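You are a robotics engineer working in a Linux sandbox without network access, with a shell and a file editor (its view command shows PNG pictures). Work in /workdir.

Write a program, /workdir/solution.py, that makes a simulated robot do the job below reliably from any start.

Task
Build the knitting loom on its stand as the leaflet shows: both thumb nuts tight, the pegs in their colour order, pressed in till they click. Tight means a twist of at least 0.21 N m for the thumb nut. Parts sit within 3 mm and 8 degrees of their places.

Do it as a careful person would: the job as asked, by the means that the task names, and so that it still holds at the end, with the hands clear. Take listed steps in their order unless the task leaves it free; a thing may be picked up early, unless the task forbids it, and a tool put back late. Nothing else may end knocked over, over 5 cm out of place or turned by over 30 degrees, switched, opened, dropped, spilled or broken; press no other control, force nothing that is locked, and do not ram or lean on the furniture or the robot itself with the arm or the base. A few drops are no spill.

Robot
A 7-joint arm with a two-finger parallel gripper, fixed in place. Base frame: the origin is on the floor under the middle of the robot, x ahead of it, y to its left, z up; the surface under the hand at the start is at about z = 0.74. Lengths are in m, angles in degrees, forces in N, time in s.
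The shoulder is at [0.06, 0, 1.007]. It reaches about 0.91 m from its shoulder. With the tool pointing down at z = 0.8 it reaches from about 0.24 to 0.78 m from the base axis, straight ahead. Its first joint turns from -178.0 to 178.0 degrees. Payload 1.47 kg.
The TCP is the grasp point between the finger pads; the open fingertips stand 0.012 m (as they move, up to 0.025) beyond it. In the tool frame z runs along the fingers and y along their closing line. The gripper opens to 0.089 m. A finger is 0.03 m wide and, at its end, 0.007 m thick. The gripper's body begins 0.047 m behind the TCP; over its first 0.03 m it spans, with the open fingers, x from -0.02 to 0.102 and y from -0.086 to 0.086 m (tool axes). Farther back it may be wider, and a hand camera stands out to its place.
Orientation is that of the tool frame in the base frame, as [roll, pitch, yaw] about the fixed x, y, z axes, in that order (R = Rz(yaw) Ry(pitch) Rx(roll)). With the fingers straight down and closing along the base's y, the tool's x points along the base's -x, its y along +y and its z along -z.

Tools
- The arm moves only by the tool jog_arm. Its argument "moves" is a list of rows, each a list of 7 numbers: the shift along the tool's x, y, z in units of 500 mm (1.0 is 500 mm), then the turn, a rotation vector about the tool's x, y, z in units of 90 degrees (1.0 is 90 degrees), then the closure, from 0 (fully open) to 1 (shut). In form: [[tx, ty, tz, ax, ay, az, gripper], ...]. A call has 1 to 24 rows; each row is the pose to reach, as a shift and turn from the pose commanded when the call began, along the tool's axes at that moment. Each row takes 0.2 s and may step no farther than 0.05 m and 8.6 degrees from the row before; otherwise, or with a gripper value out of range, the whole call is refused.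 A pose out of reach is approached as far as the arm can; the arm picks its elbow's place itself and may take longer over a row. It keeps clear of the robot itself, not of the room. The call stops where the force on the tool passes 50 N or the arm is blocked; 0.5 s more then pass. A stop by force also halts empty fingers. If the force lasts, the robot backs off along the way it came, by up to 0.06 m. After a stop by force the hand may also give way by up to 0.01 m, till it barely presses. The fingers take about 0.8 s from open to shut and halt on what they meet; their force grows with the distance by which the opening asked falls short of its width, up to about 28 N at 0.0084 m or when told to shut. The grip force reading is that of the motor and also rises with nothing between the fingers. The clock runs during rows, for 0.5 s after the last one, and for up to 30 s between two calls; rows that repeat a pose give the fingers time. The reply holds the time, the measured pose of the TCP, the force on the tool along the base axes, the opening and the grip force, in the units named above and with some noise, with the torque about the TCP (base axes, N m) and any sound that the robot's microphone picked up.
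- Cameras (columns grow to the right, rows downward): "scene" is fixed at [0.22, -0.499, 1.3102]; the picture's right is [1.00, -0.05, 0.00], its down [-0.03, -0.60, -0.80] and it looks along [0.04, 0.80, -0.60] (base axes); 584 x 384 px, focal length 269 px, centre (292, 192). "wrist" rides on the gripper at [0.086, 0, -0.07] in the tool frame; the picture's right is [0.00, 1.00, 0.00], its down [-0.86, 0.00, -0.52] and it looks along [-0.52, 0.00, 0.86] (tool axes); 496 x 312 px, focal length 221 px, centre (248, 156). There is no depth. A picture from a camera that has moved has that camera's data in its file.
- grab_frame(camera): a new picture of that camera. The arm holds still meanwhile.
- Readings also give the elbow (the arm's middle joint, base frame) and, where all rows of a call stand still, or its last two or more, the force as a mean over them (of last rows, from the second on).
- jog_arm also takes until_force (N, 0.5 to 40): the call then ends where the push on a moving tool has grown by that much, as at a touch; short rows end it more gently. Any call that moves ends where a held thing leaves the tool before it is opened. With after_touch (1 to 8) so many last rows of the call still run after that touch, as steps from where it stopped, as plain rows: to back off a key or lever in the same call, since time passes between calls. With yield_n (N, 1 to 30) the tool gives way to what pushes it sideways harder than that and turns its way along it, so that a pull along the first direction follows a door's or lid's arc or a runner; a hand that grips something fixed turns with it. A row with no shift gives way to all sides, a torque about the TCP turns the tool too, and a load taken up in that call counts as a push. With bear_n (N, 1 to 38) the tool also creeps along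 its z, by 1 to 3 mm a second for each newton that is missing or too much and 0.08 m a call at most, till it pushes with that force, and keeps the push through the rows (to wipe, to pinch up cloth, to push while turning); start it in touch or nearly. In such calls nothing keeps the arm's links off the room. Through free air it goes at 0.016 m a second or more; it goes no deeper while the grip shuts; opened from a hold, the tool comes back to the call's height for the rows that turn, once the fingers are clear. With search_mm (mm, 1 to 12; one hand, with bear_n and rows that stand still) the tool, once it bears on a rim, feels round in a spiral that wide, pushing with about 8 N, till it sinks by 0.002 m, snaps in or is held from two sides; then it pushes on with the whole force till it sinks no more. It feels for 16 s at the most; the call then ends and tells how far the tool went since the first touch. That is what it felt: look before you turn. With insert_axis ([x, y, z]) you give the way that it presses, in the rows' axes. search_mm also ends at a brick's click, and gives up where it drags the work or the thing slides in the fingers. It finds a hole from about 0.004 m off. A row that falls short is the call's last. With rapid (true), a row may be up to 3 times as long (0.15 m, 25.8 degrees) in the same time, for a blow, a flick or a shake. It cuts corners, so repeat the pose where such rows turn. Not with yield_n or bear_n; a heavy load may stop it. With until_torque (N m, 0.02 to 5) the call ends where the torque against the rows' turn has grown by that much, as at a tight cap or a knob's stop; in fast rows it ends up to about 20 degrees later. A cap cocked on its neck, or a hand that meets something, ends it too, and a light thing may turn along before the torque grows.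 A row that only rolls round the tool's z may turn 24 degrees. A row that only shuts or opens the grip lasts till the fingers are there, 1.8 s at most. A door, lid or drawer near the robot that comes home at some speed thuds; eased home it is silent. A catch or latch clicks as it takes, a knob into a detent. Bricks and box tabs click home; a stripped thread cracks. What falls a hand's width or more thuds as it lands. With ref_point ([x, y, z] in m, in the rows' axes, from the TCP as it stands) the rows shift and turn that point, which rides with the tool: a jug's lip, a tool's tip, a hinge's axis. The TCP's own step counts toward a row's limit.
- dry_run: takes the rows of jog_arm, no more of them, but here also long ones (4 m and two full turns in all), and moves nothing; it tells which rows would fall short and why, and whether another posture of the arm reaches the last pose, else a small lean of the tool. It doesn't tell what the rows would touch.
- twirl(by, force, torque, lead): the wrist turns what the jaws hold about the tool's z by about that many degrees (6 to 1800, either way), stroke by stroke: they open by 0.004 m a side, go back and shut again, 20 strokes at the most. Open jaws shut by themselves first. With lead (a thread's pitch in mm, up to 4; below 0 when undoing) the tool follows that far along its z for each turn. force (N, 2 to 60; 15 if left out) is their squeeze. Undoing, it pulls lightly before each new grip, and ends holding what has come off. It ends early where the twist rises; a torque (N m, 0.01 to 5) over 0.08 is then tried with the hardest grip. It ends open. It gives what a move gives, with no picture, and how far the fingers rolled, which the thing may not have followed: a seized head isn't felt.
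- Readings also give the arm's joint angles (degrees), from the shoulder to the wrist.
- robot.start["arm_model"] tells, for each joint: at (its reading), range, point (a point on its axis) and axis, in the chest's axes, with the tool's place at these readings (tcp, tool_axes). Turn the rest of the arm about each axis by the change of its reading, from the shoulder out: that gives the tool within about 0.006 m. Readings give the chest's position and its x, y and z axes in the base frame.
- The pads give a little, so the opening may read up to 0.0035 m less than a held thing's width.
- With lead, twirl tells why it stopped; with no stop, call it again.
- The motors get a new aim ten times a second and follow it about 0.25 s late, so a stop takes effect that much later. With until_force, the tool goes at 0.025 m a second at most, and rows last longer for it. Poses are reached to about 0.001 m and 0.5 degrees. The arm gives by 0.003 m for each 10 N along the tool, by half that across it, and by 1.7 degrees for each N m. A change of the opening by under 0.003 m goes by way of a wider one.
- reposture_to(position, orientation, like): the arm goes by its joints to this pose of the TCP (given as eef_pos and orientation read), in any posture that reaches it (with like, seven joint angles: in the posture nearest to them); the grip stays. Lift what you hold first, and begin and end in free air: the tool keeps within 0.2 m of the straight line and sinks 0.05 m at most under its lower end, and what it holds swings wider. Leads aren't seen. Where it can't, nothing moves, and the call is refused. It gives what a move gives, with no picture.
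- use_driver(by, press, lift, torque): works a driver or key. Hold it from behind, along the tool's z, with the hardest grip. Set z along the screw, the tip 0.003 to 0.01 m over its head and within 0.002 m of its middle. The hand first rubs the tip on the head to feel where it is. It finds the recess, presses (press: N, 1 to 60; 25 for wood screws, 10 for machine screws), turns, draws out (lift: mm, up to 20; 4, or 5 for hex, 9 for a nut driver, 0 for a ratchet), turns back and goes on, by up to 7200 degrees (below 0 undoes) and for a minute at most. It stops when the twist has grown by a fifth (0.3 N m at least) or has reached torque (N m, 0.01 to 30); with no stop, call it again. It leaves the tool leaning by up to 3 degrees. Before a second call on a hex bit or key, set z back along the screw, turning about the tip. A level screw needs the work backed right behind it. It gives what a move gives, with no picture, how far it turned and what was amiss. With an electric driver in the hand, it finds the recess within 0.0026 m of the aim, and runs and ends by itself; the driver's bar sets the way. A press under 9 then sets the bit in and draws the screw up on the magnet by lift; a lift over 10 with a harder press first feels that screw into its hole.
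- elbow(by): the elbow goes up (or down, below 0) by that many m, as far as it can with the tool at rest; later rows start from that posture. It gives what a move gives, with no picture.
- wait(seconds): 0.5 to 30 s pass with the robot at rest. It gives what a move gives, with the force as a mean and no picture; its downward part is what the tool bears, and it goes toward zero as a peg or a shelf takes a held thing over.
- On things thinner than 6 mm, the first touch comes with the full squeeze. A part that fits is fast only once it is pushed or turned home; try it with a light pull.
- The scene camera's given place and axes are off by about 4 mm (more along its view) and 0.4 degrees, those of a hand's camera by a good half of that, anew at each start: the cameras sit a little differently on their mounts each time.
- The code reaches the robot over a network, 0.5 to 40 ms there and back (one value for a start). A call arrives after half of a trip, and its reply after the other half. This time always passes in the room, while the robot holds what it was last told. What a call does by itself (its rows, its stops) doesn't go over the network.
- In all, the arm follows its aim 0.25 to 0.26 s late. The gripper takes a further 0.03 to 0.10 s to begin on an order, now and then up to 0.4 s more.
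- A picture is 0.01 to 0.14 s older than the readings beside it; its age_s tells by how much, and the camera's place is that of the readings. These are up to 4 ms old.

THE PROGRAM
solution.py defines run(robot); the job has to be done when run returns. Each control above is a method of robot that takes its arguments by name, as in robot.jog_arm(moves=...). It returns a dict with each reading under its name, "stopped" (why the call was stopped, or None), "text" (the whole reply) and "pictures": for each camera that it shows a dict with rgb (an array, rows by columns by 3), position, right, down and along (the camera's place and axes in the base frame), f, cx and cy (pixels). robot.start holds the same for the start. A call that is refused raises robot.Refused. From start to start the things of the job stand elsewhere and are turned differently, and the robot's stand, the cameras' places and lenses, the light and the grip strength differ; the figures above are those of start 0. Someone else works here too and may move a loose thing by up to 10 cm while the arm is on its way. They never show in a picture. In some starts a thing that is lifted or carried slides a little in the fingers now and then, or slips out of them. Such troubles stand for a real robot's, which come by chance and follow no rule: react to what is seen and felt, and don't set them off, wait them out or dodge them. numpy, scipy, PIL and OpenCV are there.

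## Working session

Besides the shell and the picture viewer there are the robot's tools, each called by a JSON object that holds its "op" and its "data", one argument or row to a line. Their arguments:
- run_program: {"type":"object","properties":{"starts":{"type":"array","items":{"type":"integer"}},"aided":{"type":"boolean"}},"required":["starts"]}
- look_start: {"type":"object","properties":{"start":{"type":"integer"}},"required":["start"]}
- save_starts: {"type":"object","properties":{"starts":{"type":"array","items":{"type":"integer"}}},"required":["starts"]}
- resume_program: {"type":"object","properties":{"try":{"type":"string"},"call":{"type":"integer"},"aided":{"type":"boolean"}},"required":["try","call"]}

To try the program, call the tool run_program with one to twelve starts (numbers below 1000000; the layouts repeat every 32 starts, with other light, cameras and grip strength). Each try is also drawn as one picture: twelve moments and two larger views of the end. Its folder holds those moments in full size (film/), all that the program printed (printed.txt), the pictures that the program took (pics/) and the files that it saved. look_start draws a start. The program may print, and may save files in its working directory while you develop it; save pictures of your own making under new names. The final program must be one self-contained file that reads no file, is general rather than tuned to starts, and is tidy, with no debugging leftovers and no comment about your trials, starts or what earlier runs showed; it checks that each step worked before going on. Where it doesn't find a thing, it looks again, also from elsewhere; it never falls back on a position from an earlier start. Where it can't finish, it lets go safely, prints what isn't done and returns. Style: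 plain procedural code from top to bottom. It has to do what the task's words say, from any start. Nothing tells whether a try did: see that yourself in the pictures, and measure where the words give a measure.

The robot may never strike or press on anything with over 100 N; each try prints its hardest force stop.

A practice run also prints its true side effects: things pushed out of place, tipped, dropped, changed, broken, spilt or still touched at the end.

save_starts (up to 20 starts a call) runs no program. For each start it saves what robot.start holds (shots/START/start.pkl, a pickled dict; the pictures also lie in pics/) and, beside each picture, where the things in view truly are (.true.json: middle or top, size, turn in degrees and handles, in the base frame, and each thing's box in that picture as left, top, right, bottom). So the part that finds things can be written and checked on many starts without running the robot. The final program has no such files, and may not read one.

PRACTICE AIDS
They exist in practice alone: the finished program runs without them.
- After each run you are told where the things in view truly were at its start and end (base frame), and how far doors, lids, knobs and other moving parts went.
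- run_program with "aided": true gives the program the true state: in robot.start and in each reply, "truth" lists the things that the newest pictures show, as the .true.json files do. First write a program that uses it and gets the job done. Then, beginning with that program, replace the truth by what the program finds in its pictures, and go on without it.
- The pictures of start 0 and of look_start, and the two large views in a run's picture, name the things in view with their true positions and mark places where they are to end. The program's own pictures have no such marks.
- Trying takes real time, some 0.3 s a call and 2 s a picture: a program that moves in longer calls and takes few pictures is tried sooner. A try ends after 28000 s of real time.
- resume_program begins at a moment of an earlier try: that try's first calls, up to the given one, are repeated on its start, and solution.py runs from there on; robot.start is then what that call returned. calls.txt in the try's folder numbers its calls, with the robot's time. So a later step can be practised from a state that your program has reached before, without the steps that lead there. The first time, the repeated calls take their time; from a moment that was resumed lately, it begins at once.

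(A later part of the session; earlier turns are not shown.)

```bash
cd /workdir && cat src/j_run.py src/z_dev.py mk.py lg.sh lg2.sh
```

```text
# ---------------------------------------------------------------- the job

def amid_frame(part):
    """What stands around a part by the time it is needed, loose parts aside."""
    count = {"sleeve": 0, "ring": 1}.get(part["kind"], 3)
    frame = [place for step in STEPS[:count] for place in vacant(*step)]
    return obstacles(*loose()) + [body for place in frame for body in part_solids(place)]


def plan_clearing():
    """A move that must be made before the frame goes up: off the stand, or out of a corner. None if there is none."""
    stand = furniture()[3]
    for part in loose():
        later = amid_frame(part)
        on_stand = distance(stand, middle(part)[None] * [1, 1, 0] + stand["p"][2] * UP)[0] < 0
        if not on_stand and (part.get("free") is part["p"] or can_take(part, later, WIDE_GAP)
                             or can_take(part, later, NARROW_GAP, True)):
            part["free"] = part["p"]
            continue
        move = plan_aside(part, balls([stand["p"]], 0.01)[None]) or plan_freeing(part, obstacles(*loose()) if on_stand else later)
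        if move:
            return move


def plan_step(kind, colour):
    parts = loose(kind, colour)
    move = plan(parts, vacant(kind, colour))
    for part in parts:
        move = move or plan_freeing(part, obstacles(*loose()))
    return move


def fasten(robot):
    """Tightens a nut, or presses home a peg, that is on the loom but not yet fast. Tells whether there was one."""
    for part in PARTS:
        if part["built"] and part["kind"] in ("nut", "peg") and not part["fast"]:
            (tighten if part["kind"] == "nut" else press_home)(robot, part)
            return True
    return False


def inspect(robot):
    """Tells whether pictures of the loom show every peg and nut in its place, and forgets those that they don't."""
    views = locate_loom(robot) + close_look(robot, placed(ROOM["stand"], [0, 0, 0.11]))
    for part in [part for part in PARTS if part["kind"] in ("nut", "peg")]:
        match, shown = agreement(part, windows(part, views, others_than(part)))
        log("inspect", desc(part), match, shown) #dev
        if match < 0.3 and shown > 0.5:
            forget(part)
    return all_known()


def advance(robot, kind, colour):
    """Makes the next move of a step of the leaflet."""
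    if not loose(kind, colour):
        search(robot, None)
        if not loose(kind, colour):
            raise GiveUp(f"a {colour} {kind} is nowhere to be found")
    move = plan_clearing() if len(vacant(*STEPS[0])) == 2 else None
    if move is None and (kind != "peg" or len(vacant(*STEPS[3])) == 4):
        locate_loom(robot)
    move = move or plan_step(kind, colour)
    if move is None:
        ROOM["failed"] = []
        for part in loose(kind, colour):
            forget(part)
            search(robot, middle(part))
        raise Trouble(f"there is no way to grip a {colour} {kind}")
    logmove(move) #dev
    NOW.update(known=len(PARTS), target=middle(move["part"]))
    if "shift" in move:
        push(robot, move)
    else:
        take(robot, move["part"], move["take"])
        put(robot, move["goal"])


def build(robot):
    """Works through the leaflet. After a mishap it empties the hand, looks for what is lost and goes on."""
    troubles, upset = 0, False
    for _ in range(150):
        dump(robot); limits(troubles) #dev
        try:
            if upset:
                empty_hand(robot)
                if len(PARTS) < NOW["known"]:
                    search(robot, NOW["target"])
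                upset = False
            if fasten(robot):
                continue
            step = next((step for step in STEPS if vacant(*step)), None)
            if step:
                advance(robot, *step)
            elif inspect(robot):
                return
        except Trouble as trouble:
            log("TROUBLE", trouble) #dev
            print("Mishap:", trouble)
            troubles, upset = troubles + 1, True
            if troubles > 25:
                break
    raise GiveUp("too much went wrong")


def withdraw(robot):
    """Sets down anything still in the hand, and lifts the hand clear."""
    if NOW["held"]:
        set_down(robot)
    move(robot, NOW["aim"] + 0.05 * UP - 0.02 * outward(NOW["aim"]), until_force=8)


def report():
    if "plan" not in ROOM:
        print("Not done: the loom, as a whole.")
        return
    for kind, colour in STEPS:
        built = [part for part in PARTS if part["built"] and (part["kind"], part["colour"]) == (kind, colour)]
        left = len(vacant(kind, colour)) + sum(kind in ("nut", "peg") and not part["fast"] for part in built)
        if left:
            print(f"Not done: {left} x {colour} {kind}.")


def run(robot):
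    robot = Rec(robot) #dev
    learn_arm(robot.start)
    NOW.update(held=None, grip=0.0, known=0, target=None)
    ROOM["failed"] = []
    note(robot.start)
    try:
        begin(robot) #dev survey(robot)
        build(robot)
        print("The loom is built.")
    except (Trouble, GiveUp, robot.Refused) as trouble:
        print("Stopped:", trouble)
        report()
    withdraw(robot)




import pickle, time, os
np.set_printoptions(suppress=True,linewidth=200,precision=4,legacy='1.25')
T0=time.time()
def fmt(a):
    if isinstance(a,np.ndarray): return str(a.round(4 if np.abs(a).max()<1.2 and a.size==3 and np.abs(a).min()>0.74 else 2))
    if isinstance(a,(float,np.floating)): return f'{a:.2f}'
    if isinstance(a,tuple): return '('+' '.join(map(fmt,a))+')'
    return str(a)
def log(*a):
    with open('log.txt','a') as f: print(f"{NOW['reply']['time_s']:.0f}s c{Rec.calls} a{Rec.n-1}",*map(fmt,a),file=f)
def desc(p):
    b=within(ROOM['board'],middle(p)); return f"{p['colour'][0]}{p['kind']}({b[0]:.3f},{b[1]:.3f},{b[2]:.3f} t{angle(p['R'][:,2],UP):.0f} az{bearing(p['R'][:,2]@ROOM['board']['R']):.0f})"
def st(tag,p=None,d=None):
    r=NOW['reply']; extra=[l[:150] for l in r['text'].split('\n') if l.split(':')[0] not in('time_s','eef_pos','orientation','ft_force','moment','gripper_width','grip_force','joint angles','elbow','chest position','chest axes','mean force') and 'joints allow' not in l and 'truth' not in l]
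    log(' ',tag,'' if p is None else ((NOW['p']-p)*1000).round(1),'' if d is None else f'd={d*1000:.1f}','F',r['ft_force'],'M',r['moment'],'w',f"{r['gripper_width']*1000:.1f}",*extra)
def logmove(m):
    if 'shift' in m: log('PUSH',desc(m['part']),m['shift']@ROOM['board']['R']*1000,round(angle(m['R'][:,2],-UP)),f'real {time.time()-T0:.0f}')
    else: h=m['take']['hold']; log('MOVE',desc(m['part']),'lean',h['lean'],'w',round(h['width']*1000),'open',round(m['take']['opening']*1000),'->',desc(m['goal']),'built' if m['goal']['built'] else 'rest',round(m['cost']),f'real {time.time()-T0:.0f}')
def dump(robot):
    pickle.dump((ARM,ROOM,PARTS,{k:v for k,v in NOW.items() if k!='reply'}),open(f's{Rec.calls:04d}.pkl','wb'))
class Rec:
    n=0; calls=0
    def __init__(s,r): s.r=r; s.start=r.start; s.Refused=r.Refused; pickle.dump(r.start,open('start.pkl','wb'))
    def __getattr__(s,k):
        def call(**a):
            Rec.calls+=1; r=getattr(s.r,k)(**a)
            if k=='grab_frame' and a['camera']=='wrist':
                pickle.dump({'c':r['pictures']['wrist'],'truth':r.get('truth'),'now':{k:NOW[k] for k in('p','R','q','opening','held')},'parts':PARTS,'room':ROOM},open(f'a{Rec.n:02d}.pkl','wb')); Rec.n+=1
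            return r
        return call
STATE=None; MAXREAL=2400; MAXTROUBLE=3; EXPERIMENT=None
def begin(robot):
    if STATE is None: survey(robot)
    else:
        import base64
        A,R_,P,N=pickle.loads(base64.b64decode(STATE)); ARM.update(A); ROOM.update(R_); PARTS[:]=P; NOW.update(N); note(robot.start,(NOW['aim'],NOW['aim axes'])); Rec.calls=CALL0
    if EXPERIMENT:
        EXPERIMENT(robot); raise GiveUp('experiment over')
def limits(troubles):
    if time.time()-T0>MAXREAL: raise GiveUp('dev time limit')
    if troubles>MAXTROUBLE: raise GiveUp('dev trouble limit')
# mk.py [state.pkl] [exp.py] [NAME=value ...] : builds the dev solution.py
import sys,glob,base64,ast,re
s=''.join(open(f).read() for f in sorted(glob.glob('/workdir/src/*.py')))
for a in sys.argv[1:]:
    if a.endswith('.pkl'): s+='STATE=%r\nCALL0=%d\n'%(base64.b64encode(open(a,'rb').read()).decode(),int(a[-8:-4]))
    elif a.endswith(".py"): t=open(a).read(); s+=t+("\nEXPERIMENT=experiment\n" if "def experiment(robot): pass" not in t else "")
    else: s+=a+'\n'
ast.parse(s); open('/workdir/solution.py','w').write(s)
# lg.sh folder : compact log
sed -e 's/the force on the tool changed by as much as was asked.*//' -e 's/stopped in row/row/' -e 's/ \+/ /g' -e 's/, /,/g' -e 's/ M \[[^]]*\]//' $1/log.txt | cut -c1-${2:-170}
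sh lg.sh $1 300 | grep -v "shut\|open F\| at \|over \|confirm\|hover\| stand \| ring [0-9]\|OFF .-\?0\. -\?0\. 0\.\|plough" | sed -e 's/^\([0-9]*s\) c[0-9]* a[0-9]*/\1/' -e 's/ w [0-9.]*//' -e 's/the tool went since the first touch: //' -e 's/row 3: it sank.*/SANK/' -e 's/ real [0-9]*//' -e 's/ az-\?[0-9]*//g' -e 's/-> [a-z]*([^)]*)/->/' | cut -c1-${2:-130}
```

```bash
cd /workdir && cat src/d_cam.py src/e_cal.py src/g_look.py
```

```text
# ---------------------------------------------------------------- pictures

def project(view, points):
    local = (np.asarray(points) - view["position"]) @ view["axes"].T
    return view["centre"] + view["f"] * local[..., :2] / np.maximum(local[..., 2:], 1e-3)


def rays(view, pixels):
    flat = (np.asarray(pixels, float) - view["centre"]) / view["f"]
    return unit(flat @ view["axes"][:2] + view["axes"][2])


def on_plane(view, pixels, point, normal=UP):
    ways = rays(view, pixels)
    return view["position"] + ways * ((point - view["position"]) @ normal / (ways @ normal))[..., None]


def sample(image, pixels):
    """The image's values at an array of pixel places; 0 outside."""
    flat = np.clip(pixels, -9, 9999).astype(np.float32).reshape(-1, 2)
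    rows = np.resize(flat, (len(flat) // 1024 + 1, 1024, 2))
    values = cv2.remap(image, rows[..., 0], rows[..., 1], cv2.INTER_LINEAR)
    return values.reshape(-1, *image.shape[2:])[:len(flat)].reshape(*pixels.shape[:-1], *image.shape[2:])


def as_view(picture):
    return {"rgb": picture["rgb"].astype(np.float32), "f": picture["f"], "position": np.array(picture["position"]),
            "centre": np.array([picture["cx"], picture["cy"]]) - 0.5,
            "axes": np.array([picture["right"], picture["down"], picture["along"]])}


def find_stand_roughly(view):
    """The stand's pose from the red-brown patch of its size in a picture, or None."""
    xs, ys = np.arange(-0.3, 1.0, 0.004), np.arange(-0.9, 0.9, 0.004)
    seen = sample(view["rgb"], project(view, grid(xs, ys, [0.74 + STAND_TOP]))).reshape(len(xs), len(ys), 3)
    tints, usual = -np.diff(np.log(seen + 4)), np.median(-np.diff(np.log(view["rgb"] + 4)), (0, 1))
    red, yellow = np.moveaxis(tints - usual, -1, 0)
    best, stand = 0.07, None
    for least in (0.10, 0.13, 0.16, 0.19, 0.23, 0.28):
        mask = ((red > least) & (red > 0.9 * yellow) & (seen[..., 0] > 46)).astype(np.uint8)
        mask = cv2.morphologyEx(cv2.morphologyEx(mask, cv2.MORPH_CLOSE, np.ones((3, 3))), cv2.MORPH_OPEN, np.ones((7, 7)))
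        for contour in cv2.findContours(mask, cv2.RETR_EXTERNAL, cv2.CHAIN_APPROX_NONE)[0]:
            (j, i), size, slant = cv2.minAreaRect(contour)
            hollow = 1 - cv2.contourArea(contour) / (size[0] * size[1] + 1)
            misfit = abs(max(size) * 0.004 - 0.26) + abs(min(size) * 0.004 - 0.15) + 0.05 * hollow
            if misfit < best:
                p = np.array([xs[0] + i * 0.004, ys[0] + j * 0.004, 0.74 + STAND_TOP])
                R = turn(UP, (90 if size[0] >= size[1] else 0) - slant)
                best, stand = misfit, {"p": p, "R": R if R[:, 1] @ outward(p) > 0 else R @ turn(UP, 180)}
    return stand


def page_at(u, v, yaw, doubt):
    """The leaflet's printed face: x to the right and y up the page from the middle of its lower edge."""
    board = ROOM["board"]
    return {"p": placed(board, [u, v, 0]), "R": board["R"] @ turn(UP, yaw) @ turn([1, 0, 0], 63), "doubt": doubt}


def aim_camera(robot, target, offset, side=None):
    """Brings the hand camera to target + offset, or nearer the robot if it must, facing the target.

    The picture's top points about along side, or wherever the arm has least to travel."""
    shape, bodies = carried(), obstacles(NOW["held"] and NOW["held"]["part"])
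    for back, rise in ((0, 0), (0.03, 0.02), (0.07, 0.03), (0.12, 0.04), (0.18, 0.06), (0.26, 0.08)):
        eye = target + offset - back * outward(target) + rise * UP
        R = axes_along(target - eye) @ turn(UP, np.arange(0, 360, 15)) @ CAMERA_AXES
        p = eye - R @ CAMERA_AT
        q, fine = posture(p, R)
        fine &= arm_clearance(q, shape, bodies) > 0.018
        cost = np.abs(q - NOW["q"]).max(1) + awkwardness(q)
        if side is not None:
            cost += 5 * angle(-R @ CAMERA_AXES[1], side)
        for k in sorted(np.flatnonzero(fine), key=lambda k: cost[k])[:3]:
            try:
                return travel(robot, q[k], p[k], R[k])
            except Trouble:
                continue
    raise Trouble("the camera can't be brought to a view")


def shadow(view, shape):
    """The pixels that a row of balls covers."""
    mask = np.zeros(view["rgb"].shape[:2], np.uint8)
    depth = (shape[:, :3] - view["position"]) @ view["axes"][2]
    for pixel, radius, far in zip(project(view, shape[:, :3]), shape[:, 3], depth):
        if far > radius + 0.01:
            stretch = np.hypot(1, min(1, np.linalg.norm(pixel - view["centre"]) / view["f"]))
            size = stretch * view["f"] * (radius + 0.002) / np.sqrt(far ** 2 - radius ** 2)
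            cv2.circle(mask, np.round(pixel).astype(int).tolist(), int(size + 2), 1, -1)
    return mask


def take_picture(robot):
    """A picture of the hand camera; "open" is 1 where the hand doesn't hide the room."""
    note(robot.wait(seconds=0.5), (NOW["aim"], NOW["aim axes"]))
    view = as_view(robot.grab_frame(camera="wrist")["pictures"]["wrist"])
    view["tool"] = {"p": NOW["p"], "R": NOW["R"]}
    view["open"] = 1 - shadow(view, spread(carried(), NOW["p"][None], NOW["R"][None])[0]).astype(np.float32)
    return prepared(view) if "white" in ROOM else view


def shows(view, points):
    """Which points the picture shows well, with some room around them."""
    room = cv2.erode(view["open"], np.ones((21, 21)), borderValue=0)
    near = np.linalg.norm(points - view["position"], axis=-1) < 0.4
    return (sample(room, project(view, points)) > 0.5) & near & (angle(view["position"] - points, UP) < 52)


def cover(robot, views, points, most):
    """Takes more pictures until two show each of the points."""
    counts = sum(shows(view, points).astype(int) for view in views) + np.zeros(len(points), int)
    for _ in range(most):
        wanting = points[counts < 2]
        if len(wanting) == 0:
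            break
        close = np.linalg.norm(wanting[:, None] - wanting, axis=2) < 0.11
        group = close[close.sum(1).argmax()]
        target = wanting[group].mean(0)
        others = [view["position"] for view in views if shows(view, target[None])[0]] or [target + outward(target)]
        try:
            aim_camera(robot, target, 0.24 * UP + 0.04 * unit((target - others[-1]) * [1, 1, 0]))
        except Trouble:
            counts[np.flatnonzero(counts < 2)[group]] = 2
            continue
        views.append(take_picture(robot))
        counts += shows(views[-1], points)


def find_bias(views):
    """The shift and turn, fixed in the room, by which the camera's stated pose differs from the tool's readings."""
    slopes = np.vstack([np.hstack([view["tool"]["R"], np.eye(3)]) for view in views])
    shifts = [view["position"] - placed(view["tool"], CAMERA_AT) for view in views]
    turns = Rotation.from_matrix([view["axes"].T @ CAMERA_AXES @ view["tool"]["R"].T for view in views]).as_rotvec()
    return np.linalg.lstsq(slopes, np.column_stack([np.ravel(shifts), turns.ravel()]), rcond=None)[0][3:].T


def remounted(view, mount):
    """The view without that bias, and with the camera shifted and turned on its mount."""
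    shift, spin = ROOM["bias"]
    axes = view["axes"] @ Rotation.from_rotvec(spin).as_matrix()
    return dict(view, position=view["position"] - shift + mount[:3] @ axes,
                axes=Rotation.from_rotvec(mount[3:]).as_matrix() @ axes)


def flatten(view, image, thing, corner, step, size):
    """The image as it lies on a plane of a thing's axes: columns go along x and rows along y, from a corner."""
    lens = np.array([[view["f"], 0, view["centre"][0]], [0, view["f"], view["centre"][1]], [0, 0, 1]])
    plane = np.column_stack([step * thing["R"][:, :2], placed(thing, corner) - view["position"]])
    return cv2.warpPerspective(image, lens @ view["axes"] @ plane, size, flags=cv2.INTER_LINEAR | cv2.WARP_INVERSE_MAP)


def find_holes(view, thing, centre, half, radius=0.003):
    """The pixels of the round dark holes in the wood, on a plane of a thing's axes around a centre."""
    step = 0.0005
    corner = np.asarray(centre) - [half, half, 0]
    red = flatten(view, view["rgb"][..., 0] * view["open"], thing, corner, step, [int(2 * half / step)] * 2)
    k = int(2.3 * radius / step)
    r = np.hypot(*np.mgrid[-k:k + 1, -k:k + 1]) * step
    pattern = np.clip((r - radius) / 0.001 + 0.5, 0, 1).astype(np.float32)
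    match = np.pad(cv2.matchTemplate(red, pattern, cv2.TM_CCOEFF_NORMED), k)
    found = []
    for i, j in zip(*np.nonzero((match > 0.7) & (match == cv2.dilate(match, np.ones((k, k)))))):
        window = np.s_[i - k:i + k + 1, j - k:j + k + 1]
        rim = red[window][(r > 1.6 * radius) & (r < 2.1 * radius)]
        wood, hole = np.median(rim), np.median(red[window][r < 0.5 * radius])
        if hole < 0.62 * wood and rim.min() > 0.65 * wood:
            weight = np.clip((0.8 * wood + 0.2 * hole - red[window]) / (0.5 * (wood - hole)), 0, 1) * (r < 1.7 * radius)
            down, across = ndimage.center_of_mass(weight)
            found.append(project(view, placed(thing, corner + step * np.array([j - k + across, i - k + down, 0]))))
    return np.reshape(found, (-1, 2))


def match_pattern(seen, pattern, yaws, tolerance):
    """The level pose that puts most of a pattern's points on seen ones, and how many those are."""
    best, pose = 0, None
    for yaw in yaws:
        turned = pattern @ turn(UP, yaw).T
        shifts = (seen[:, None] - turned).reshape(-1, 3)
        apart = np.linalg.norm(shifts[:, None] - shifts, axis=2)
        votes = np.maximum(1 - (apart / tolerance) ** 2, 0)
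        k = votes.sum(1).argmax()
        if votes[k].sum() > best:
            best, pose = votes[k].sum(), {"p": votes[k] @ shifts / votes[k].sum(), "R": turn(UP, yaw)}
    return pose, best


def pair_up(view, pixels, thing, pattern, tolerance):
    """The pattern's points and the pixels that show them."""
    seen = on_plane(view, pixels, placed(thing, pattern[0]), thing["R"][:, 2])
    apart = np.linalg.norm(seen[:, None] - placed(thing, pattern), axis=2)
    near = apart.min(1) < tolerance
    return pattern[apart.argmin(1)[near]], pixels[near]


def nudged(thing, change):
    """A pose shifted by change[:3] and turned by the rotation vector change[3:]."""
    return dict(thing, p=thing["p"] + change[:3], R=Rotation.from_rotvec(change[3:]).as_matrix() @ thing["R"])


def calibrate(views):
    """Finds the board's pose and the camera's mounting error from the racks' holes. Tells whether it could."""
    rough, ROOM["bias"] = ROOM["board"], find_bias(views)
    centre = RACK_HOLES.mean(0)
    holes = [find_holes(view, rough, centre, 0.15) for view in views]
    seen = np.vstack([on_plane(view, pixels, placed(rough, centre)) for view, pixels in zip(views, holes)])
    if len(seen) < 30:
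        return False
    board = match_pattern(seen, RACK_HOLES, bearing(rough["R"][:, 0]) + np.arange(-6, 7), 0.006)[0]
    pairs = [pair_up(view, pixels, board, RACK_HOLES, 0.008) for view, pixels in zip(views, holes)]

    def board_at(x):
        return nudged(board, np.r_[x[6:9], 0, 0, x[9]])

    def misfit(x):
        return np.concatenate([(project(remounted(view, x[:6]), placed(board_at(x), points)) - pixels).ravel()
                               for view, (points, pixels) in zip(views, pairs)])

    result = least_squares(misfit, np.zeros(10), loss="cauchy", f_scale=0.3, x_scale=0.001)
    if len(result.fun) < 60 or np.median(np.abs(result.fun)) > 0.4:
        return False
    ROOM.update(board=board_at(result.x), mount=result.x[:6])
    return True


# ---------------------------------------------------------------- looking around

def find_board(robot):
    """Guesses the board's pose from the stand. If no camera shows it, the hand draws back and turns aside."""
    pictures, facing, axes = robot.start["pictures"], outward(NOW["p"]), NOW["R"]
    ROOM["scene camera"] = np.array(pictures["scene"]["position"])
    for swing in (None, 0, -35, 35):
        if swing is not None:
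            p = ARM["points"][0] + turn(UP, swing) @ (0.33 * facing + 0.12 * UP)
            move(robot, p, turn(UP, swing) @ axes, rest=2)
            pictures = {camera: robot.grab_frame(camera=camera)["pictures"][camera] for camera in pictures}
        for camera in ("scene", "wrist"):
            stand = find_stand_roughly(as_view(pictures[camera]))
            if stand is not None:
                ROOM.update(stand=stand, board={"p": placed(stand, [0, -0.05, -STAND_TOP]), "R": stand["R"]})
                ROOM["page"] = page_at(0.03, 0.183, 0, 0.02)
                return
    raise Trouble("the stand is nowhere to be seen")


def work_area(margin=0.0):
    """Points just over the table where parts may lie."""
    points = grid(np.arange(-0.34 - margin, 0.41 + margin, 0.02), np.arange(-0.17, 0.2 + margin, 0.02), [0.025])
    return placed(ROOM["board"], points[(points[:, 1] < 0.16) | (np.abs(points[:, 0] - 0.03) > 0.23)])


def sweep(robot, shift):
    """Pictures of the whole work area."""
    board, views = ROOM["board"], []
    for target, offset, side in SURVEY:
        try:
            aim_camera(robot, placed(board, [*target, 0.015]), board["R"] @ offset + shift,
                       None if side is None else board["R"] @ turn(UP, side)[:, 0])
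        except Trouble:
            continue
        views.append(take_picture(robot))
    cover(robot, views, work_area(), 7)
    return views


def close_look(robot, point):
    """Two near pictures of a point, from its left and its right."""
    views, out = [], outward(point)
    for side in (-1, 1):
        try:
            aim_camera(robot, point, 0.16 * UP - 0.03 * out + side * 0.07 * np.cross(UP, out))
        except Trouble:
            continue
        views.append(take_picture(robot))
    return views


def all_known():
    return len(PARTS) == 17


def identify(robot, views):
    """Finds the missing parts in the views, with a closer look at what is doubtful."""
    if not any(part["kind"] == "ring" for part in PARTS):
        find_ring(views)
    doubtful = find_parts(views, 0.76)
    for point in doubtful[:4]:
        if not all_known():
            views += close_look(robot, point)
            find_parts(views, 0.62)


def survey(robot):
    """Calibrates the hand camera, and finds the board, the parts, the stand and the leaflet's colour order."""
    find_board(robot)
    set_opening(robot, 0.0)
    views = sweep(robot, np.zeros(3))
    if not calibrate(views):
        views += sweep(robot, -0.03 * outward(ROOM["board"]["p"]))
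        if not calibrate(views):
            raise Trouble("the camera can't be calibrated on the peg racks")
    balance_white(views)
    views = [prepared(view) for view in views]
    for u in (0.14, 0.08, 0.20, None):
        if read_leaflet(views):
            break
        if u is None:
            raise Trouble("the leaflet can't be read")
        aim_camera(robot, placed(ROOM["board"], [u, 0.2, 0.045]), ROOM["board"]["R"] @ [0, -0.14, 0.17])
        views.append(take_picture(robot))
    stand, match, _ = fit_stand(views)
    if match > 0.8:
        ROOM["stand"] = stand
    identify(robot, views)
    search(robot, None)


def forget(part):
    PARTS[:] = [other for other in PARTS if other is not part]


def others_than(part):
    return fixtures() + [other for other in PARTS if other is not part]


def review(views):
    """Forgets the loose parts that the views should show but don't."""
    for part in loose():
        telling = [view for view in views if shows(view, middle(part)[None])[0]]
        match, shown = agreement(part, windows(part, telling, others_than(part)))
        if shown > 0.7 and match < (0.5 if part["kind"] == "ring" else 0.25):
            log("gone", desc(part), match, shown) #dev
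            forget(part)


def search(robot, near):
    """Looks for what is missing: at a point, around it, and then all over the table."""
    views, area = [], work_area(0.1)
    for stage in range(0 if near is not None else 2, 4):
        if all_known():
            return
        if NOW["opening"] > 0.005:
            set_opening(robot, 0.0)
        if stage == 0:
            views += close_look(robot, near)
        elif stage == 1:
            cover(robot, views, area[np.linalg.norm((area - near)[:, :2], axis=1) < 0.13], 6)
        elif stage == 2:
            views = sweep(robot, 0.02 * UP - 0.02 * outward(ROOM["board"]["p"]))
        else:
            cover(robot, views, area, 10)
        review(views)
        identify(robot, views)
        log("search", stage, len(views), len(PARTS)) #dev


def move_loom(stand):
    """Takes the stand to be at a new pose, with all that is built on it."""
    old = ROOM["stand"]
    for part in PARTS:
        if part["built"]:
            part.update(p=placed(stand, within(old, part["p"])), R=stand["R"] @ old["R"].T @ part["R"])
    ROOM["stand"] = stand


def track_ring(views, freedom):
    """Corrects the built-in ring's pose, and its pegs', from the empty holes. Tells how many were seen."""
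    ring = next(part for part in PARTS if part["kind"] == "ring")
    seen, count = fit_holes(ring, views, np.array([freedom, freedom, 0.0002, 0.001, 0.001, 5 * freedom]))
    log("ring", count, (seen["p"] - ring["p"]) * 1000, bearing(seen["R"][:, 0]) - bearing(ring["R"][:, 0])) #dev
    for part in PARTS:
        if part["built"] and part["kind"] == "peg":
            part["p"] = placed(seen, within(ring, part["p"]))
    ring.update(p=seen["p"], R=seen["R"])
    return count


def locate_loom(robot):
    """Measures where the stand is now, and the ring on it. Gives the pictures."""
    for attempt in range(3):
        stand, views = ROOM["stand"], []
        for side in (-1, 1):
            aim_camera(robot, placed(stand, [0, 0, 0.02]), stand["R"] @ [0.035 * side, -0.04, 0.24 + 0.03 * attempt],
                       stand["R"][:, 1])
            views.append(take_picture(robot))
        seen, match, shown = fit_stand(views)
        log("stand", (seen["p"] - stand["p"]) * 1000, bearing(seen["R"][:, 0]) - bearing(stand["R"][:, 0]), match, shown) #dev
        if match > 0.88 and shown > 0.4:
            move_loom(seen)
            if not vacant("ring", "wood"):
                track_ring(views, 0.002)
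            return views
        scene = as_view(robot.grab_frame(camera="scene")["pictures"]["scene"])
        move_loom(next(filter(None, map(find_stand_roughly, [scene, *views])), seen))
    raise Trouble("the stand can't be made out")
```

```bash
cd /workdir && cat src/f_find.py
```

```text
# ---------------------------------------------------------------- finding the parts

def chroma(rgb):
    """Log red over green, and log green over blue."""
    return -np.diff(np.log(rgb + 6))


def balance_white(views):
    bare = placed(ROOM["board"], grid(np.arange(0.33, 0.5, 0.01), np.arange(-0.15, 0.3, 0.01), [0]))
    seen = [sample(view["rgb"], project(view, bare[shows(view, bare)])) for view in views]
    ROOM["white"] = np.median(chroma(np.vstack(seen)), 0)


def ramp(value, low, high):
    return np.clip((value - low) / (high - low), 0, 1).astype(np.float32)


def prepared(view):
    """The view from its true place, with a soft mask for each of the kit's colours."""
    rgb = cv2.GaussianBlur(view["rgb"], None, 0.5) * np.exp([-ROOM["white"][0], 0, ROOM["white"][1]]).astype(np.float32)
    red, yellow = np.moveaxis(chroma(rgb), -1, 0)
    gold = ramp(yellow - 1.2 * np.abs(red), 0.17, 0.31)
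    ruddy = ramp(red - 0.75 * yellow, -0.01, 0.05)
    cores = {"pink": ramp(red - 1.5 * yellow, 0.09, 0.25), "teal": ramp(-red, 0.07, 0.22), "yellow": gold,
             "wood": ramp(yellow, 0.14, 0.24) * (1 - ruddy) * (1 - gold),
             "brown": ramp(red, 0.12, 0.20) * ramp(yellow, 0.03, 0.10) * ruddy}
    r, g, b = np.moveaxis(rgb, -1, 0)
    masks = {}
    for name, strength in (("pink", r - g), ("teal", g - r), ("yellow", r - b), ("wood", r - b), ("brown", r - g)):
        # An edge lies where the colour has half its strength, whatever the brightness behind it.
        edge = ramp(strength / np.maximum(cv2.dilate(strength, np.ones((5, 5))), 4), 0.25, 0.7)
        others = np.minimum(sum(core for other, core in cores.items() if other != name), 1)
        masks[name] = np.minimum(edge, np.maximum(cores[name], cv2.dilate(cores[name], np.ones((3, 3))) * (1 - others)))
    pixels = np.dstack(np.meshgrid(*map(np.arange, red.shape[::-1])))
    glare = cv2.dilate(ramp(view["rgb"][..., :2].min(2), 238, 250), np.ones((3, 3)))
    return dict(remounted(view, ROOM["mount"]), masks=masks, glare=glare, steep=rays(view, pixels)[..., 2] < -0.47)


def rounded(x, y, corner, heights):
    """Points around a rounded rectangle at some heights."""
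    angles = np.radians(np.arange(7.5, 360, 15))
    around = np.stack([np.cos(angles), np.sin(angles)], 1)
    outline = corner * around + np.sign(around) * [x - corner, y - corner]
    return np.array([[*point, z] for z in heights for point in outline])


@functools.lru_cache
def convex_pieces(kind):
    """A thing's shape as sets of points with convex hulls."""
    if kind in SPACE:
        return [rounded(SPACE[kind], SPACE[kind], SPACE[kind], [-0.015, 0.025])]
    if kind == "stand":
        return [rounded(0.13, 0.075, 0.035, [-0.002, -0.010])]
    if kind == "page":
        return [grid([-0.21, 0.21], [0, 0.12], [0])]
    if kind == "panel":
        return [rounded(0.13, 0.075, 0.035, [0]) * PANEL_SCALE]
    if kind == "board":
        return ([rounded(0.06, 0.012, 0, [MAT_TOP, RACK_TOP]) + [0.23, v, 0] for v in RACK_ROWS]
                + [rounded(0.003, 0.003, 0.003, [MAT_TOP, RACK_TOP]) + [side * 0.105, -0.095, 0] for side in (-1, 1)])
    if kind == "ring":
        edges = np.stack([rounded(r, r, r, [z]) for r in (0.041, 0.069) for z in (0, RING_HEIGHT)], 1)
        return ([np.vstack([edges[k - 1], edges[k]]) for k in range(24)]
                + [rounded(0.03, 0.014, 0.014, [0, RING_HEIGHT]) + [side * 0.09, 0, 0] for side in (-1, 1)])
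    return [np.vstack([rounded(r, r, r, [z]) for z, r in piece]) for piece in PROFILE[kind]]


def silhouette(view, thing, corner=(0, 0), size=None, fine=1):
    """The share of each pixel of a window that a thing covers."""
    size = size or view["open"].shape[::-1]
    image = np.zeros((size[1] * fine, size[0] * fine), np.uint8)
    for piece in convex_pieces(thing["kind"]):
        pixels = ((project(view, placed(thing, piece)) - corner + 0.5) * fine - 0.5) * 16
        if np.abs(pixels).max() < 1e5:
            cv2.fillConvexPoly(image, cv2.convexHull(np.round(pixels).astype(np.int32)), 255, shift=4)
    return cv2.resize(image, size, interpolation=cv2.INTER_AREA).astype(np.float32) / 255


def evidence(view, colour, known, corner=(0, 0), size=None):
    """A colour's mask in a window, and how much each pixel counts: little where something else may be in front."""
    size = size or view["open"].shape[::-1]
    window = np.s_[corner[1]:corner[1] + size[1], corner[0]:corner[0] + size[0]]
    masks = {name: mask[window] for name, mask in view["masks"].items()}
    other = np.minimum(sum(mask for name, mask in masks.items() if name not in (colour, "brown")), 1)
    mask, weight = masks[colour], view["open"][window] * (1 - 0.8 * other)
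    if colour == "brown":
        weight = view["open"][window] * (1 - cv2.dilate(other, np.ones((3, 3))))
    if colour == "yellow":  # In the shade, yellow takes on the colour of wood.
        mask, weight = np.minimum(mask + masks["wood"], 1), weight * (1 - 0.85 * view["glare"][window])
    for thing in known:
        if colour in (thing["colour"], "brown"):
            weight = weight * (1 - cv2.dilate(silhouette(view, thing, corner, size), np.ones((5, 5))))
        elif (colour, thing["colour"]) == ("yellow", "wood"):
            weight = weight * (1 - cv2.dilate(silhouette(view, thing, corner, size), np.ones((5, 5))) * masks["wood"])
    return mask, weight


def windows(thing, views, known, most=6):
    """For the views that show a thing best: the view, a window around it, and the evidence in there."""
    found = []
    for view in views:
        pixels = project(view, placed(thing, np.vstack(convex_pieces(thing["kind"]))))
        low = np.maximum(pixels.min(0) - 12, 0).astype(int).tolist()
        size = tuple((np.minimum(pixels.max(0) + 13, view["open"].shape[::-1]).astype(int) - low).tolist())
        if min(size) > 20 and np.linalg.norm(view["position"] - thing["p"]) < 0.45:
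            worth = sample(view["open"], project(view, middle(thing) + 0.6 * (placed(thing, convex_pieces(thing["kind"])[0]) - middle(thing)))).mean()
            found.append((worth / np.linalg.norm(view["position"] - thing["p"]), view, low, size))
    found.sort(key=lambda entry: -entry[0])
    return [(view, low, size, *evidence(view, thing["colour"], known, low, size)) for _, view, low, size in found[:most]]


def pivoted(thing, change):
    """A pose nudged about the thing's middle."""
    moved = nudged(thing, change)
    return dict(moved, p=moved["p"] + middle(thing) + change[:3] - middle(moved))


def gap_below(part, bodies):
    """How far a part hangs over what would carry it."""
    points = placed(part, np.vstack(convex_pieces(part["kind"])))
    return min(distance(body, points).min() for body in bodies)


def fit_outline(thing, seen, freedom, blurs=(2.5, 2.5, 1.2, 1.2, 0.7, 0.7), floors=()):
    """Moves a thing so that its outline meets its colour's mask, and so that it touches the floors.

    freedom holds the likely shifts (m) and turns (radians) along the base axes."""
    steps = np.array([0.0005] * 3 + [0.0005 / LENGTH.get(thing["kind"], 0.2) * 2] * 3)
    change = np.zeros(6)
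    for blur in blurs:
        poses = [pivoted(thing, change + step) for step in np.vstack([np.zeros(6), np.diag(steps)])]
        normal, pull = np.diag(1.0 / np.square(freedom)), -change / np.square(freedom)
        for view, corner, size, mask, weight in seen:
            drawn = [silhouette(view, pose, corner, size, 4) for pose in poses]
            counted = weight * cv2.dilate(drawn[0], np.ones((int(3 * blur) * 2 + 1,) * 2))
            misfits = np.array([cv2.GaussianBlur((mask - image) * counted, None, blur).ravel() for image in drawn])
            slopes = (misfits[0] - misfits[1:]) / steps[:, None]
            normal, pull = normal + 4 * slopes @ slopes.T, pull + 4 * slopes @ misfits[0]
        if floors:
            gaps = np.array([gap_below(pose, floors) for pose in poses]) / 0.00015
            slopes = (gaps[0] - gaps[1:]) / steps
            normal, pull = normal + np.outer(slopes, slopes), pull + slopes * gaps[0]
        change = change + np.clip(np.linalg.solve(normal, pull), -10 * steps, 10 * steps)
    return pivoted(thing, change)


def agreement(thing, seen):
    """How well a thing's outline and the masks agree, from 0 to 1, and in how many views' worth it shows."""
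    both = either = shown = 0.0
    for view, corner, size, mask, weight in seen:
        drawn = silhouette(view, thing, corner, size, 2)
        counted = weight * cv2.dilate(drawn, np.ones((9, 9)))
        both += (np.minimum(drawn, mask) * counted).sum()
        either += (np.maximum(drawn, mask) * counted).sum()
        pixels = project(view, placed(thing, np.vstack(convex_pieces(thing["kind"])))).astype(np.float32)
        shown += (drawn * weight).sum() / cv2.contourArea(cv2.convexHull(pixels))
    return both / max(either, 1), shown


def guess_pose(kind, colour, seed, seen):
    """The pose near a point that best covers the colour's masks, by trial."""
    rng = np.random.default_rng(0)
    length, radius = LENGTH[kind], max(r for piece in PROFILE[kind] for _, r in piece)
    heights, radii = np.vstack(PROFILE[kind]).T
    along = np.linspace(0.001, length - 0.001, 24)
    inside = np.interp(along, heights, radii)[:, None] * 0.8 * turn(UP, 137.5 * np.arange(24))[:, 0]
    inside[:, 2] = along - length / 2
    axes = rng.normal(size=(1500, 3)) * np.repeat([[1, 1, 1], [1, 1, 0.05], [0, 0, 1]], 500, 0)
    centres = seed + rng.normal(size=(1500, 3)) * 0.006
    for scatter in (1, 0.6, 0.3, 0):
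        points = centres[:, None] + inside @ axes_along(axes).transpose(0, 2, 1)
        score = 0
        for view, corner, _, mask, weight in seen:
            slant = np.radians(angle(axes, seed - view["position"]))
            area = 1.6 * radius * length * np.sin(slant) + 3 * radius ** 2 * np.abs(np.cos(slant))
            score = score + area * sample((mask - 0.5) * weight, project(view, points) - corner).mean(1)
        best = np.repeat(np.argsort(-score)[:30], 20)
        centres = centres[best] + rng.normal(size=(600, 3)) * 0.003 * scatter
        axes = unit(unit(axes[best]) + rng.normal(size=(600, 3)) * 0.2 * scatter)
    return [{"kind": kind, "colour": colour, "built": False, "p": centres[0] - axis * length / 2, "R": axes_along(axis)}
            for axis in (axes[0], -axes[0])[:1 if kind == "sleeve" else 2]]


def supports():
    """What a loose part may rest on."""
    return furniture() + [body for part in PARTS if part["kind"] == "ring" for body in part_solids(part)]


def floor_under(points):
    """The height of the table, the mat or the stand under each point."""
    heights = np.full(len(points), ROOM["board"]["p"][2])
    for body in furniture():
        if body["floor"]:
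            over = distance(body, points * [1, 1, 0] + body["p"][2] * UP) < 0
            heights[over] = np.maximum(heights[over], body["p"][2] + body["half"][2])
    return heights


def settled(part, seen):
    """A part that stands on an end, for all the pictures tell, is set exactly so. Gives the part and its merit."""
    if part["kind"] == "sleeve" and part["R"][2, 2] < 0:
        part = dict(part, p=placed(part, [0, 0, LENGTH["sleeve"]]), R=axes_along(-part["R"][:, 2]))
    options = [(part, agreement(part, seen)[0])]
    if abs(part["R"][2, 2]) > 0.75:
        upright = dict(part, p=np.array([*middle(part)[:2], floor_under(middle(part)[None])[0]]), R=np.eye(3))
        upright = fit_outline(upright, seen, [0.005, 0.005] + [1e-6] * 4, (2.0, 1.0, 0.7, 0.7))
        options.append((upright, agreement(upright, seen)[0] + 0.03))
    return max(options, key=lambda option: option[1])


def likely_points(views, layers):
    """The points over the table where most of the views show a colour."""
    board, step = ROOM["board"], 0.003
    corner, size, heights = [-0.52, -0.21], (335, 190), np.arange(0.006, 0.11, 0.007)
    total = np.zeros((len(heights), size[1], size[0], 2), np.float32)
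    for view, layer in zip(views, layers):
        for k, height in enumerate(heights):
            total[k] += flatten(view, layer, board, [*corner, height], step, size)
    k, i, j = np.nonzero(total[..., 0] > 0.3 * (total[..., 1] + 0.7))
    points = placed(board, np.stack([corner[0] + step * j, corner[1] + step * i, heights[k]], 1))
    x, _, ahead = within(ROOM["page"], points).T
    low = np.min([distance(body, points) for body in supports()], 0) < 0.045
    return points[low & ((ahead > 0.004) | (np.abs(x) > 0.21))]


def colour_layers(views, colour):
    """For each view, what speaks for a colour that no known thing explains, and what the view can tell at all."""
    layers = []
    for view in views:
        weight = evidence(view, colour, fixtures() + PARTS)[1]
        printed = silhouette(view, dict(ROOM["page"], kind="page"))
        layer = np.dstack([view["masks"][colour] * weight * (1 - 0.6 * printed), view["open"] * np.maximum(weight, 0.5)])
        layers.append(cv2.GaussianBlur(layer, None, 2) * view["steep"][..., None])
    return layers


def missing(colour):
    """The kinds of part of a colour of which fewer are known than the kit has."""
    kit = {"wood": {"sleeve": 2}, "yellow": {"peg": 4, "nut": 2}}.get(colour, {"peg": 4})
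    return [kind for kind, count in kit.items() if sum(p["kind"] == kind and p["colour"] == colour for p in PARTS) < count]


def fixtures():
    return [dict(ROOM["board"], kind="board", colour="wood")]


def part_near(seed, colour, views):
    """The missing part that best explains a colour near a point, its merit, and in how many views' worth it shows."""
    space = {"kind": "space", "colour": colour, "p": seed - 0.007 * UP, "R": np.eye(3)}
    seen = windows(space, views, fixtures() + PARTS)
    floors = [body for body in supports() if distance(body, seed[None])[0] < 0.06]
    if not seen or not floors:
        return None, 0, 0
    fits = [fit_outline(pose, seen, [0.02] * 3 + [1] * 3, (2.5, 2.0, 1.2), floors)
            for kind in missing(colour) for pose in guess_pose(kind, colour, seed, seen)]
    part = max(fits, key=lambda pose: agreement(pose, seen)[0])
    part, merit = settled(fit_outline(part, seen, [0.02] * 3 + [1] * 3, (1.2, 0.7, 0.7), floors), seen)
    doubled = any(distance(body, middle(part)[None])[0] < 0.003 for other in PARTS for body in part_solids(other))
    return part, 0 if doubled else merit, agreement(part, seen)[1]


def find_parts(views, least):
    """Adds to PARTS the missing pegs, nuts and sleeves that match the views that well. Gives the doubtful places."""
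    places = []
    for colour in ("pink", "teal", "wood", "yellow"):
        if not missing(colour):
            continue
        layers = colour_layers(views, colour)
        points, doubtful = likely_points(views, layers), []
        for _ in range(12):
            votes = sum(sample(layer, project(view, points)) for view, layer in zip(views, layers))
            share = votes[:, 0] / (votes[:, 1] + 0.7)
            if not missing(colour) or share.max(initial=0) < 0.3:
                break
            seed = points[share.argmax()]
            points = points[(share > 0.3) & (np.linalg.norm(points - seed, axis=1) > 0.012)]
            part, merit, shown = part_near(seed, colour, views)
            DEBUG.append((colour, part and part["kind"], share.max(), merit, shown, part)) #dev
            if merit > 0.8 and shown > 1.4:
                PARTS.append(part)
                layers = colour_layers(views, colour)
            elif merit > 0.4:
                doubtful.append((merit, part))
                points = points[np.linalg.norm(points - middle(part), axis=1) > 0.02]
        for _, part in sorted(doubtful, key=lambda entry: -entry[0]):
            merit, shown = agreement(part, windows(part, views, fixtures() + PARTS))
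            if part["kind"] in missing(colour) and merit > least + 0.08 * (colour == "wood") and shown > 1.1:
                PARTS.append(part)
            elif missing(colour):
                places.append(middle(part))
    return places
DEBUG=[] #dev


def ring_in_sight(view, ring):
    holes = placed(ring, PEG_HOLES)
    return (sample(view["open"], project(view, holes)) * (np.linalg.norm(holes - view["position"], axis=1) < 0.4)).any()


def fit_holes(ring, views, freedom):
    """The ring's pose from the empty peg holes in the views, and how many of them were seen."""
    start, count = ring, 0
    for tolerance in (0.008, 0.003):
        pairs = [(view, *pair_up(view, find_holes(view, ring, [0, 0, RING_HEIGHT], 0.075), ring, PEG_HOLES, tolerance))
                 for view in views if ring_in_sight(view, ring)]

        def misfit(change):
            holes = [project(view, placed(nudged(start, change), points)) - pixels for view, points, pixels in pairs]
            return np.concatenate([0.2 * change / freedom, *(x.ravel() for x in holes)])

        ring = nudged(start, least_squares(misfit, np.zeros(6), loss="soft_l1", f_scale=0.3, x_scale=freedom).x)
        count = sum(len(points) for _, points, _ in pairs)
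    return ring, count


def find_ring(views):
    """Adds the loose ring to PARTS if the views show it: a circle of twelve holes with two arms."""
    board = ROOM["board"]
    best, ring = 5.5, None
    for view in views:
        centre = within(board, on_plane(view, view["centre"], board["p"])) + [0, 0, 0.021]
        seen = on_plane(view, find_holes(view, board, centre, 0.16), placed(board, centre))
        pose, count = match_pattern(seen, PEG_HOLES, np.arange(0, 30, 3), 0.006) if len(seen) > 5 else (None, 0)
        if count > best:
            best, ring = count, dict(pose, kind="ring", colour="wood", built=False)
    if ring is None:
        return
    ring = fit_holes(ring, views, np.array([0.01] * 3 + [0.1] * 3))[0]
    options = [dict(ring, R=ring["R"] @ turn(UP, 30 * k)) for k in range(6)]
    seen = windows(dict(ring, kind="ring space"), views, fixtures())
    PARTS.append(max(options, key=lambda option: agreement(option, seen)[0]))


def fit_stand(views, freedom=0.02):
    """The stand's pose from its outline, how well that matches, and in how many views' worth it shows."""
    stand = dict(ROOM["stand"], kind="stand", colour="brown")
    for blurs in ((5, 5, 2.5), (1.2, 0.7, 0.7)):
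        seen = windows(stand, views, PARTS, 4)
        stand = fit_outline(stand, seen, [freedom, freedom, 1e-6, 1e-6, 1e-6, 10 * freedom], blurs)
    return stand, *agreement(stand, seen)


def read_leaflet(views):
    """Finds the leaflet by its view from above, and reads each hole's colour there. Tells whether it could."""
    page = page_at(0, 0.183, 0, 0)
    shifts = grid(np.arange(-0.15, 0.22, 0.003), np.arange(-0.015, 0.016, 0.005), [0]) @ ROOM["board"]["R"].T
    rims = [placed(page, PANEL_AT + rounded(0.13 + more, 0.075 + more, 0.035 + more, [0]) * PANEL_SCALE)
            for more in (-0.008, 0.008)]
    inner, outer = (sum(sample(view["masks"]["brown"], project(view, rim + shifts[:, None])).mean(1) for view in views)
                    for rim in rims)
    panel = {"kind": "panel", "colour": "brown", "p": placed(page, PANEL_AT) + shifts[(inner - outer).argmax()], "R": page["R"]}
    views = [view for view in views if sample(view["open"], project(view, placed(panel, convex_pieces("panel")[0]))).min() > 0.5]
    if not views:
        return False
    panel = fit_outline(panel, windows(panel, views, []), [0.02, 0.02, 0.002, 1e-6, 1e-6, 0.05])
    spots = placed(panel, PEG_HOLES * [PANEL_SCALE, PANEL_SCALE, 0])
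    plan = np.full(12, "yellow")
    for colour in ("pink", "teal"):
        strength = np.mean([sample(cv2.blur(view["masks"][colour], (3, 3)), project(view, spots)) for view in views], 0)
        order = np.argsort(-strength)
        DEBUG.append(strength[order[3:5]]) #dev
        if strength[order[3]] < 2 * strength[order[4]] + 0.05:
            return False
        plan[order[:4]] = colour
    ROOM.update(plan=plan.tolist(), page={"p": placed(panel, -PANEL_AT), "R": panel["R"], "doubt": 0.003})
    return True
```

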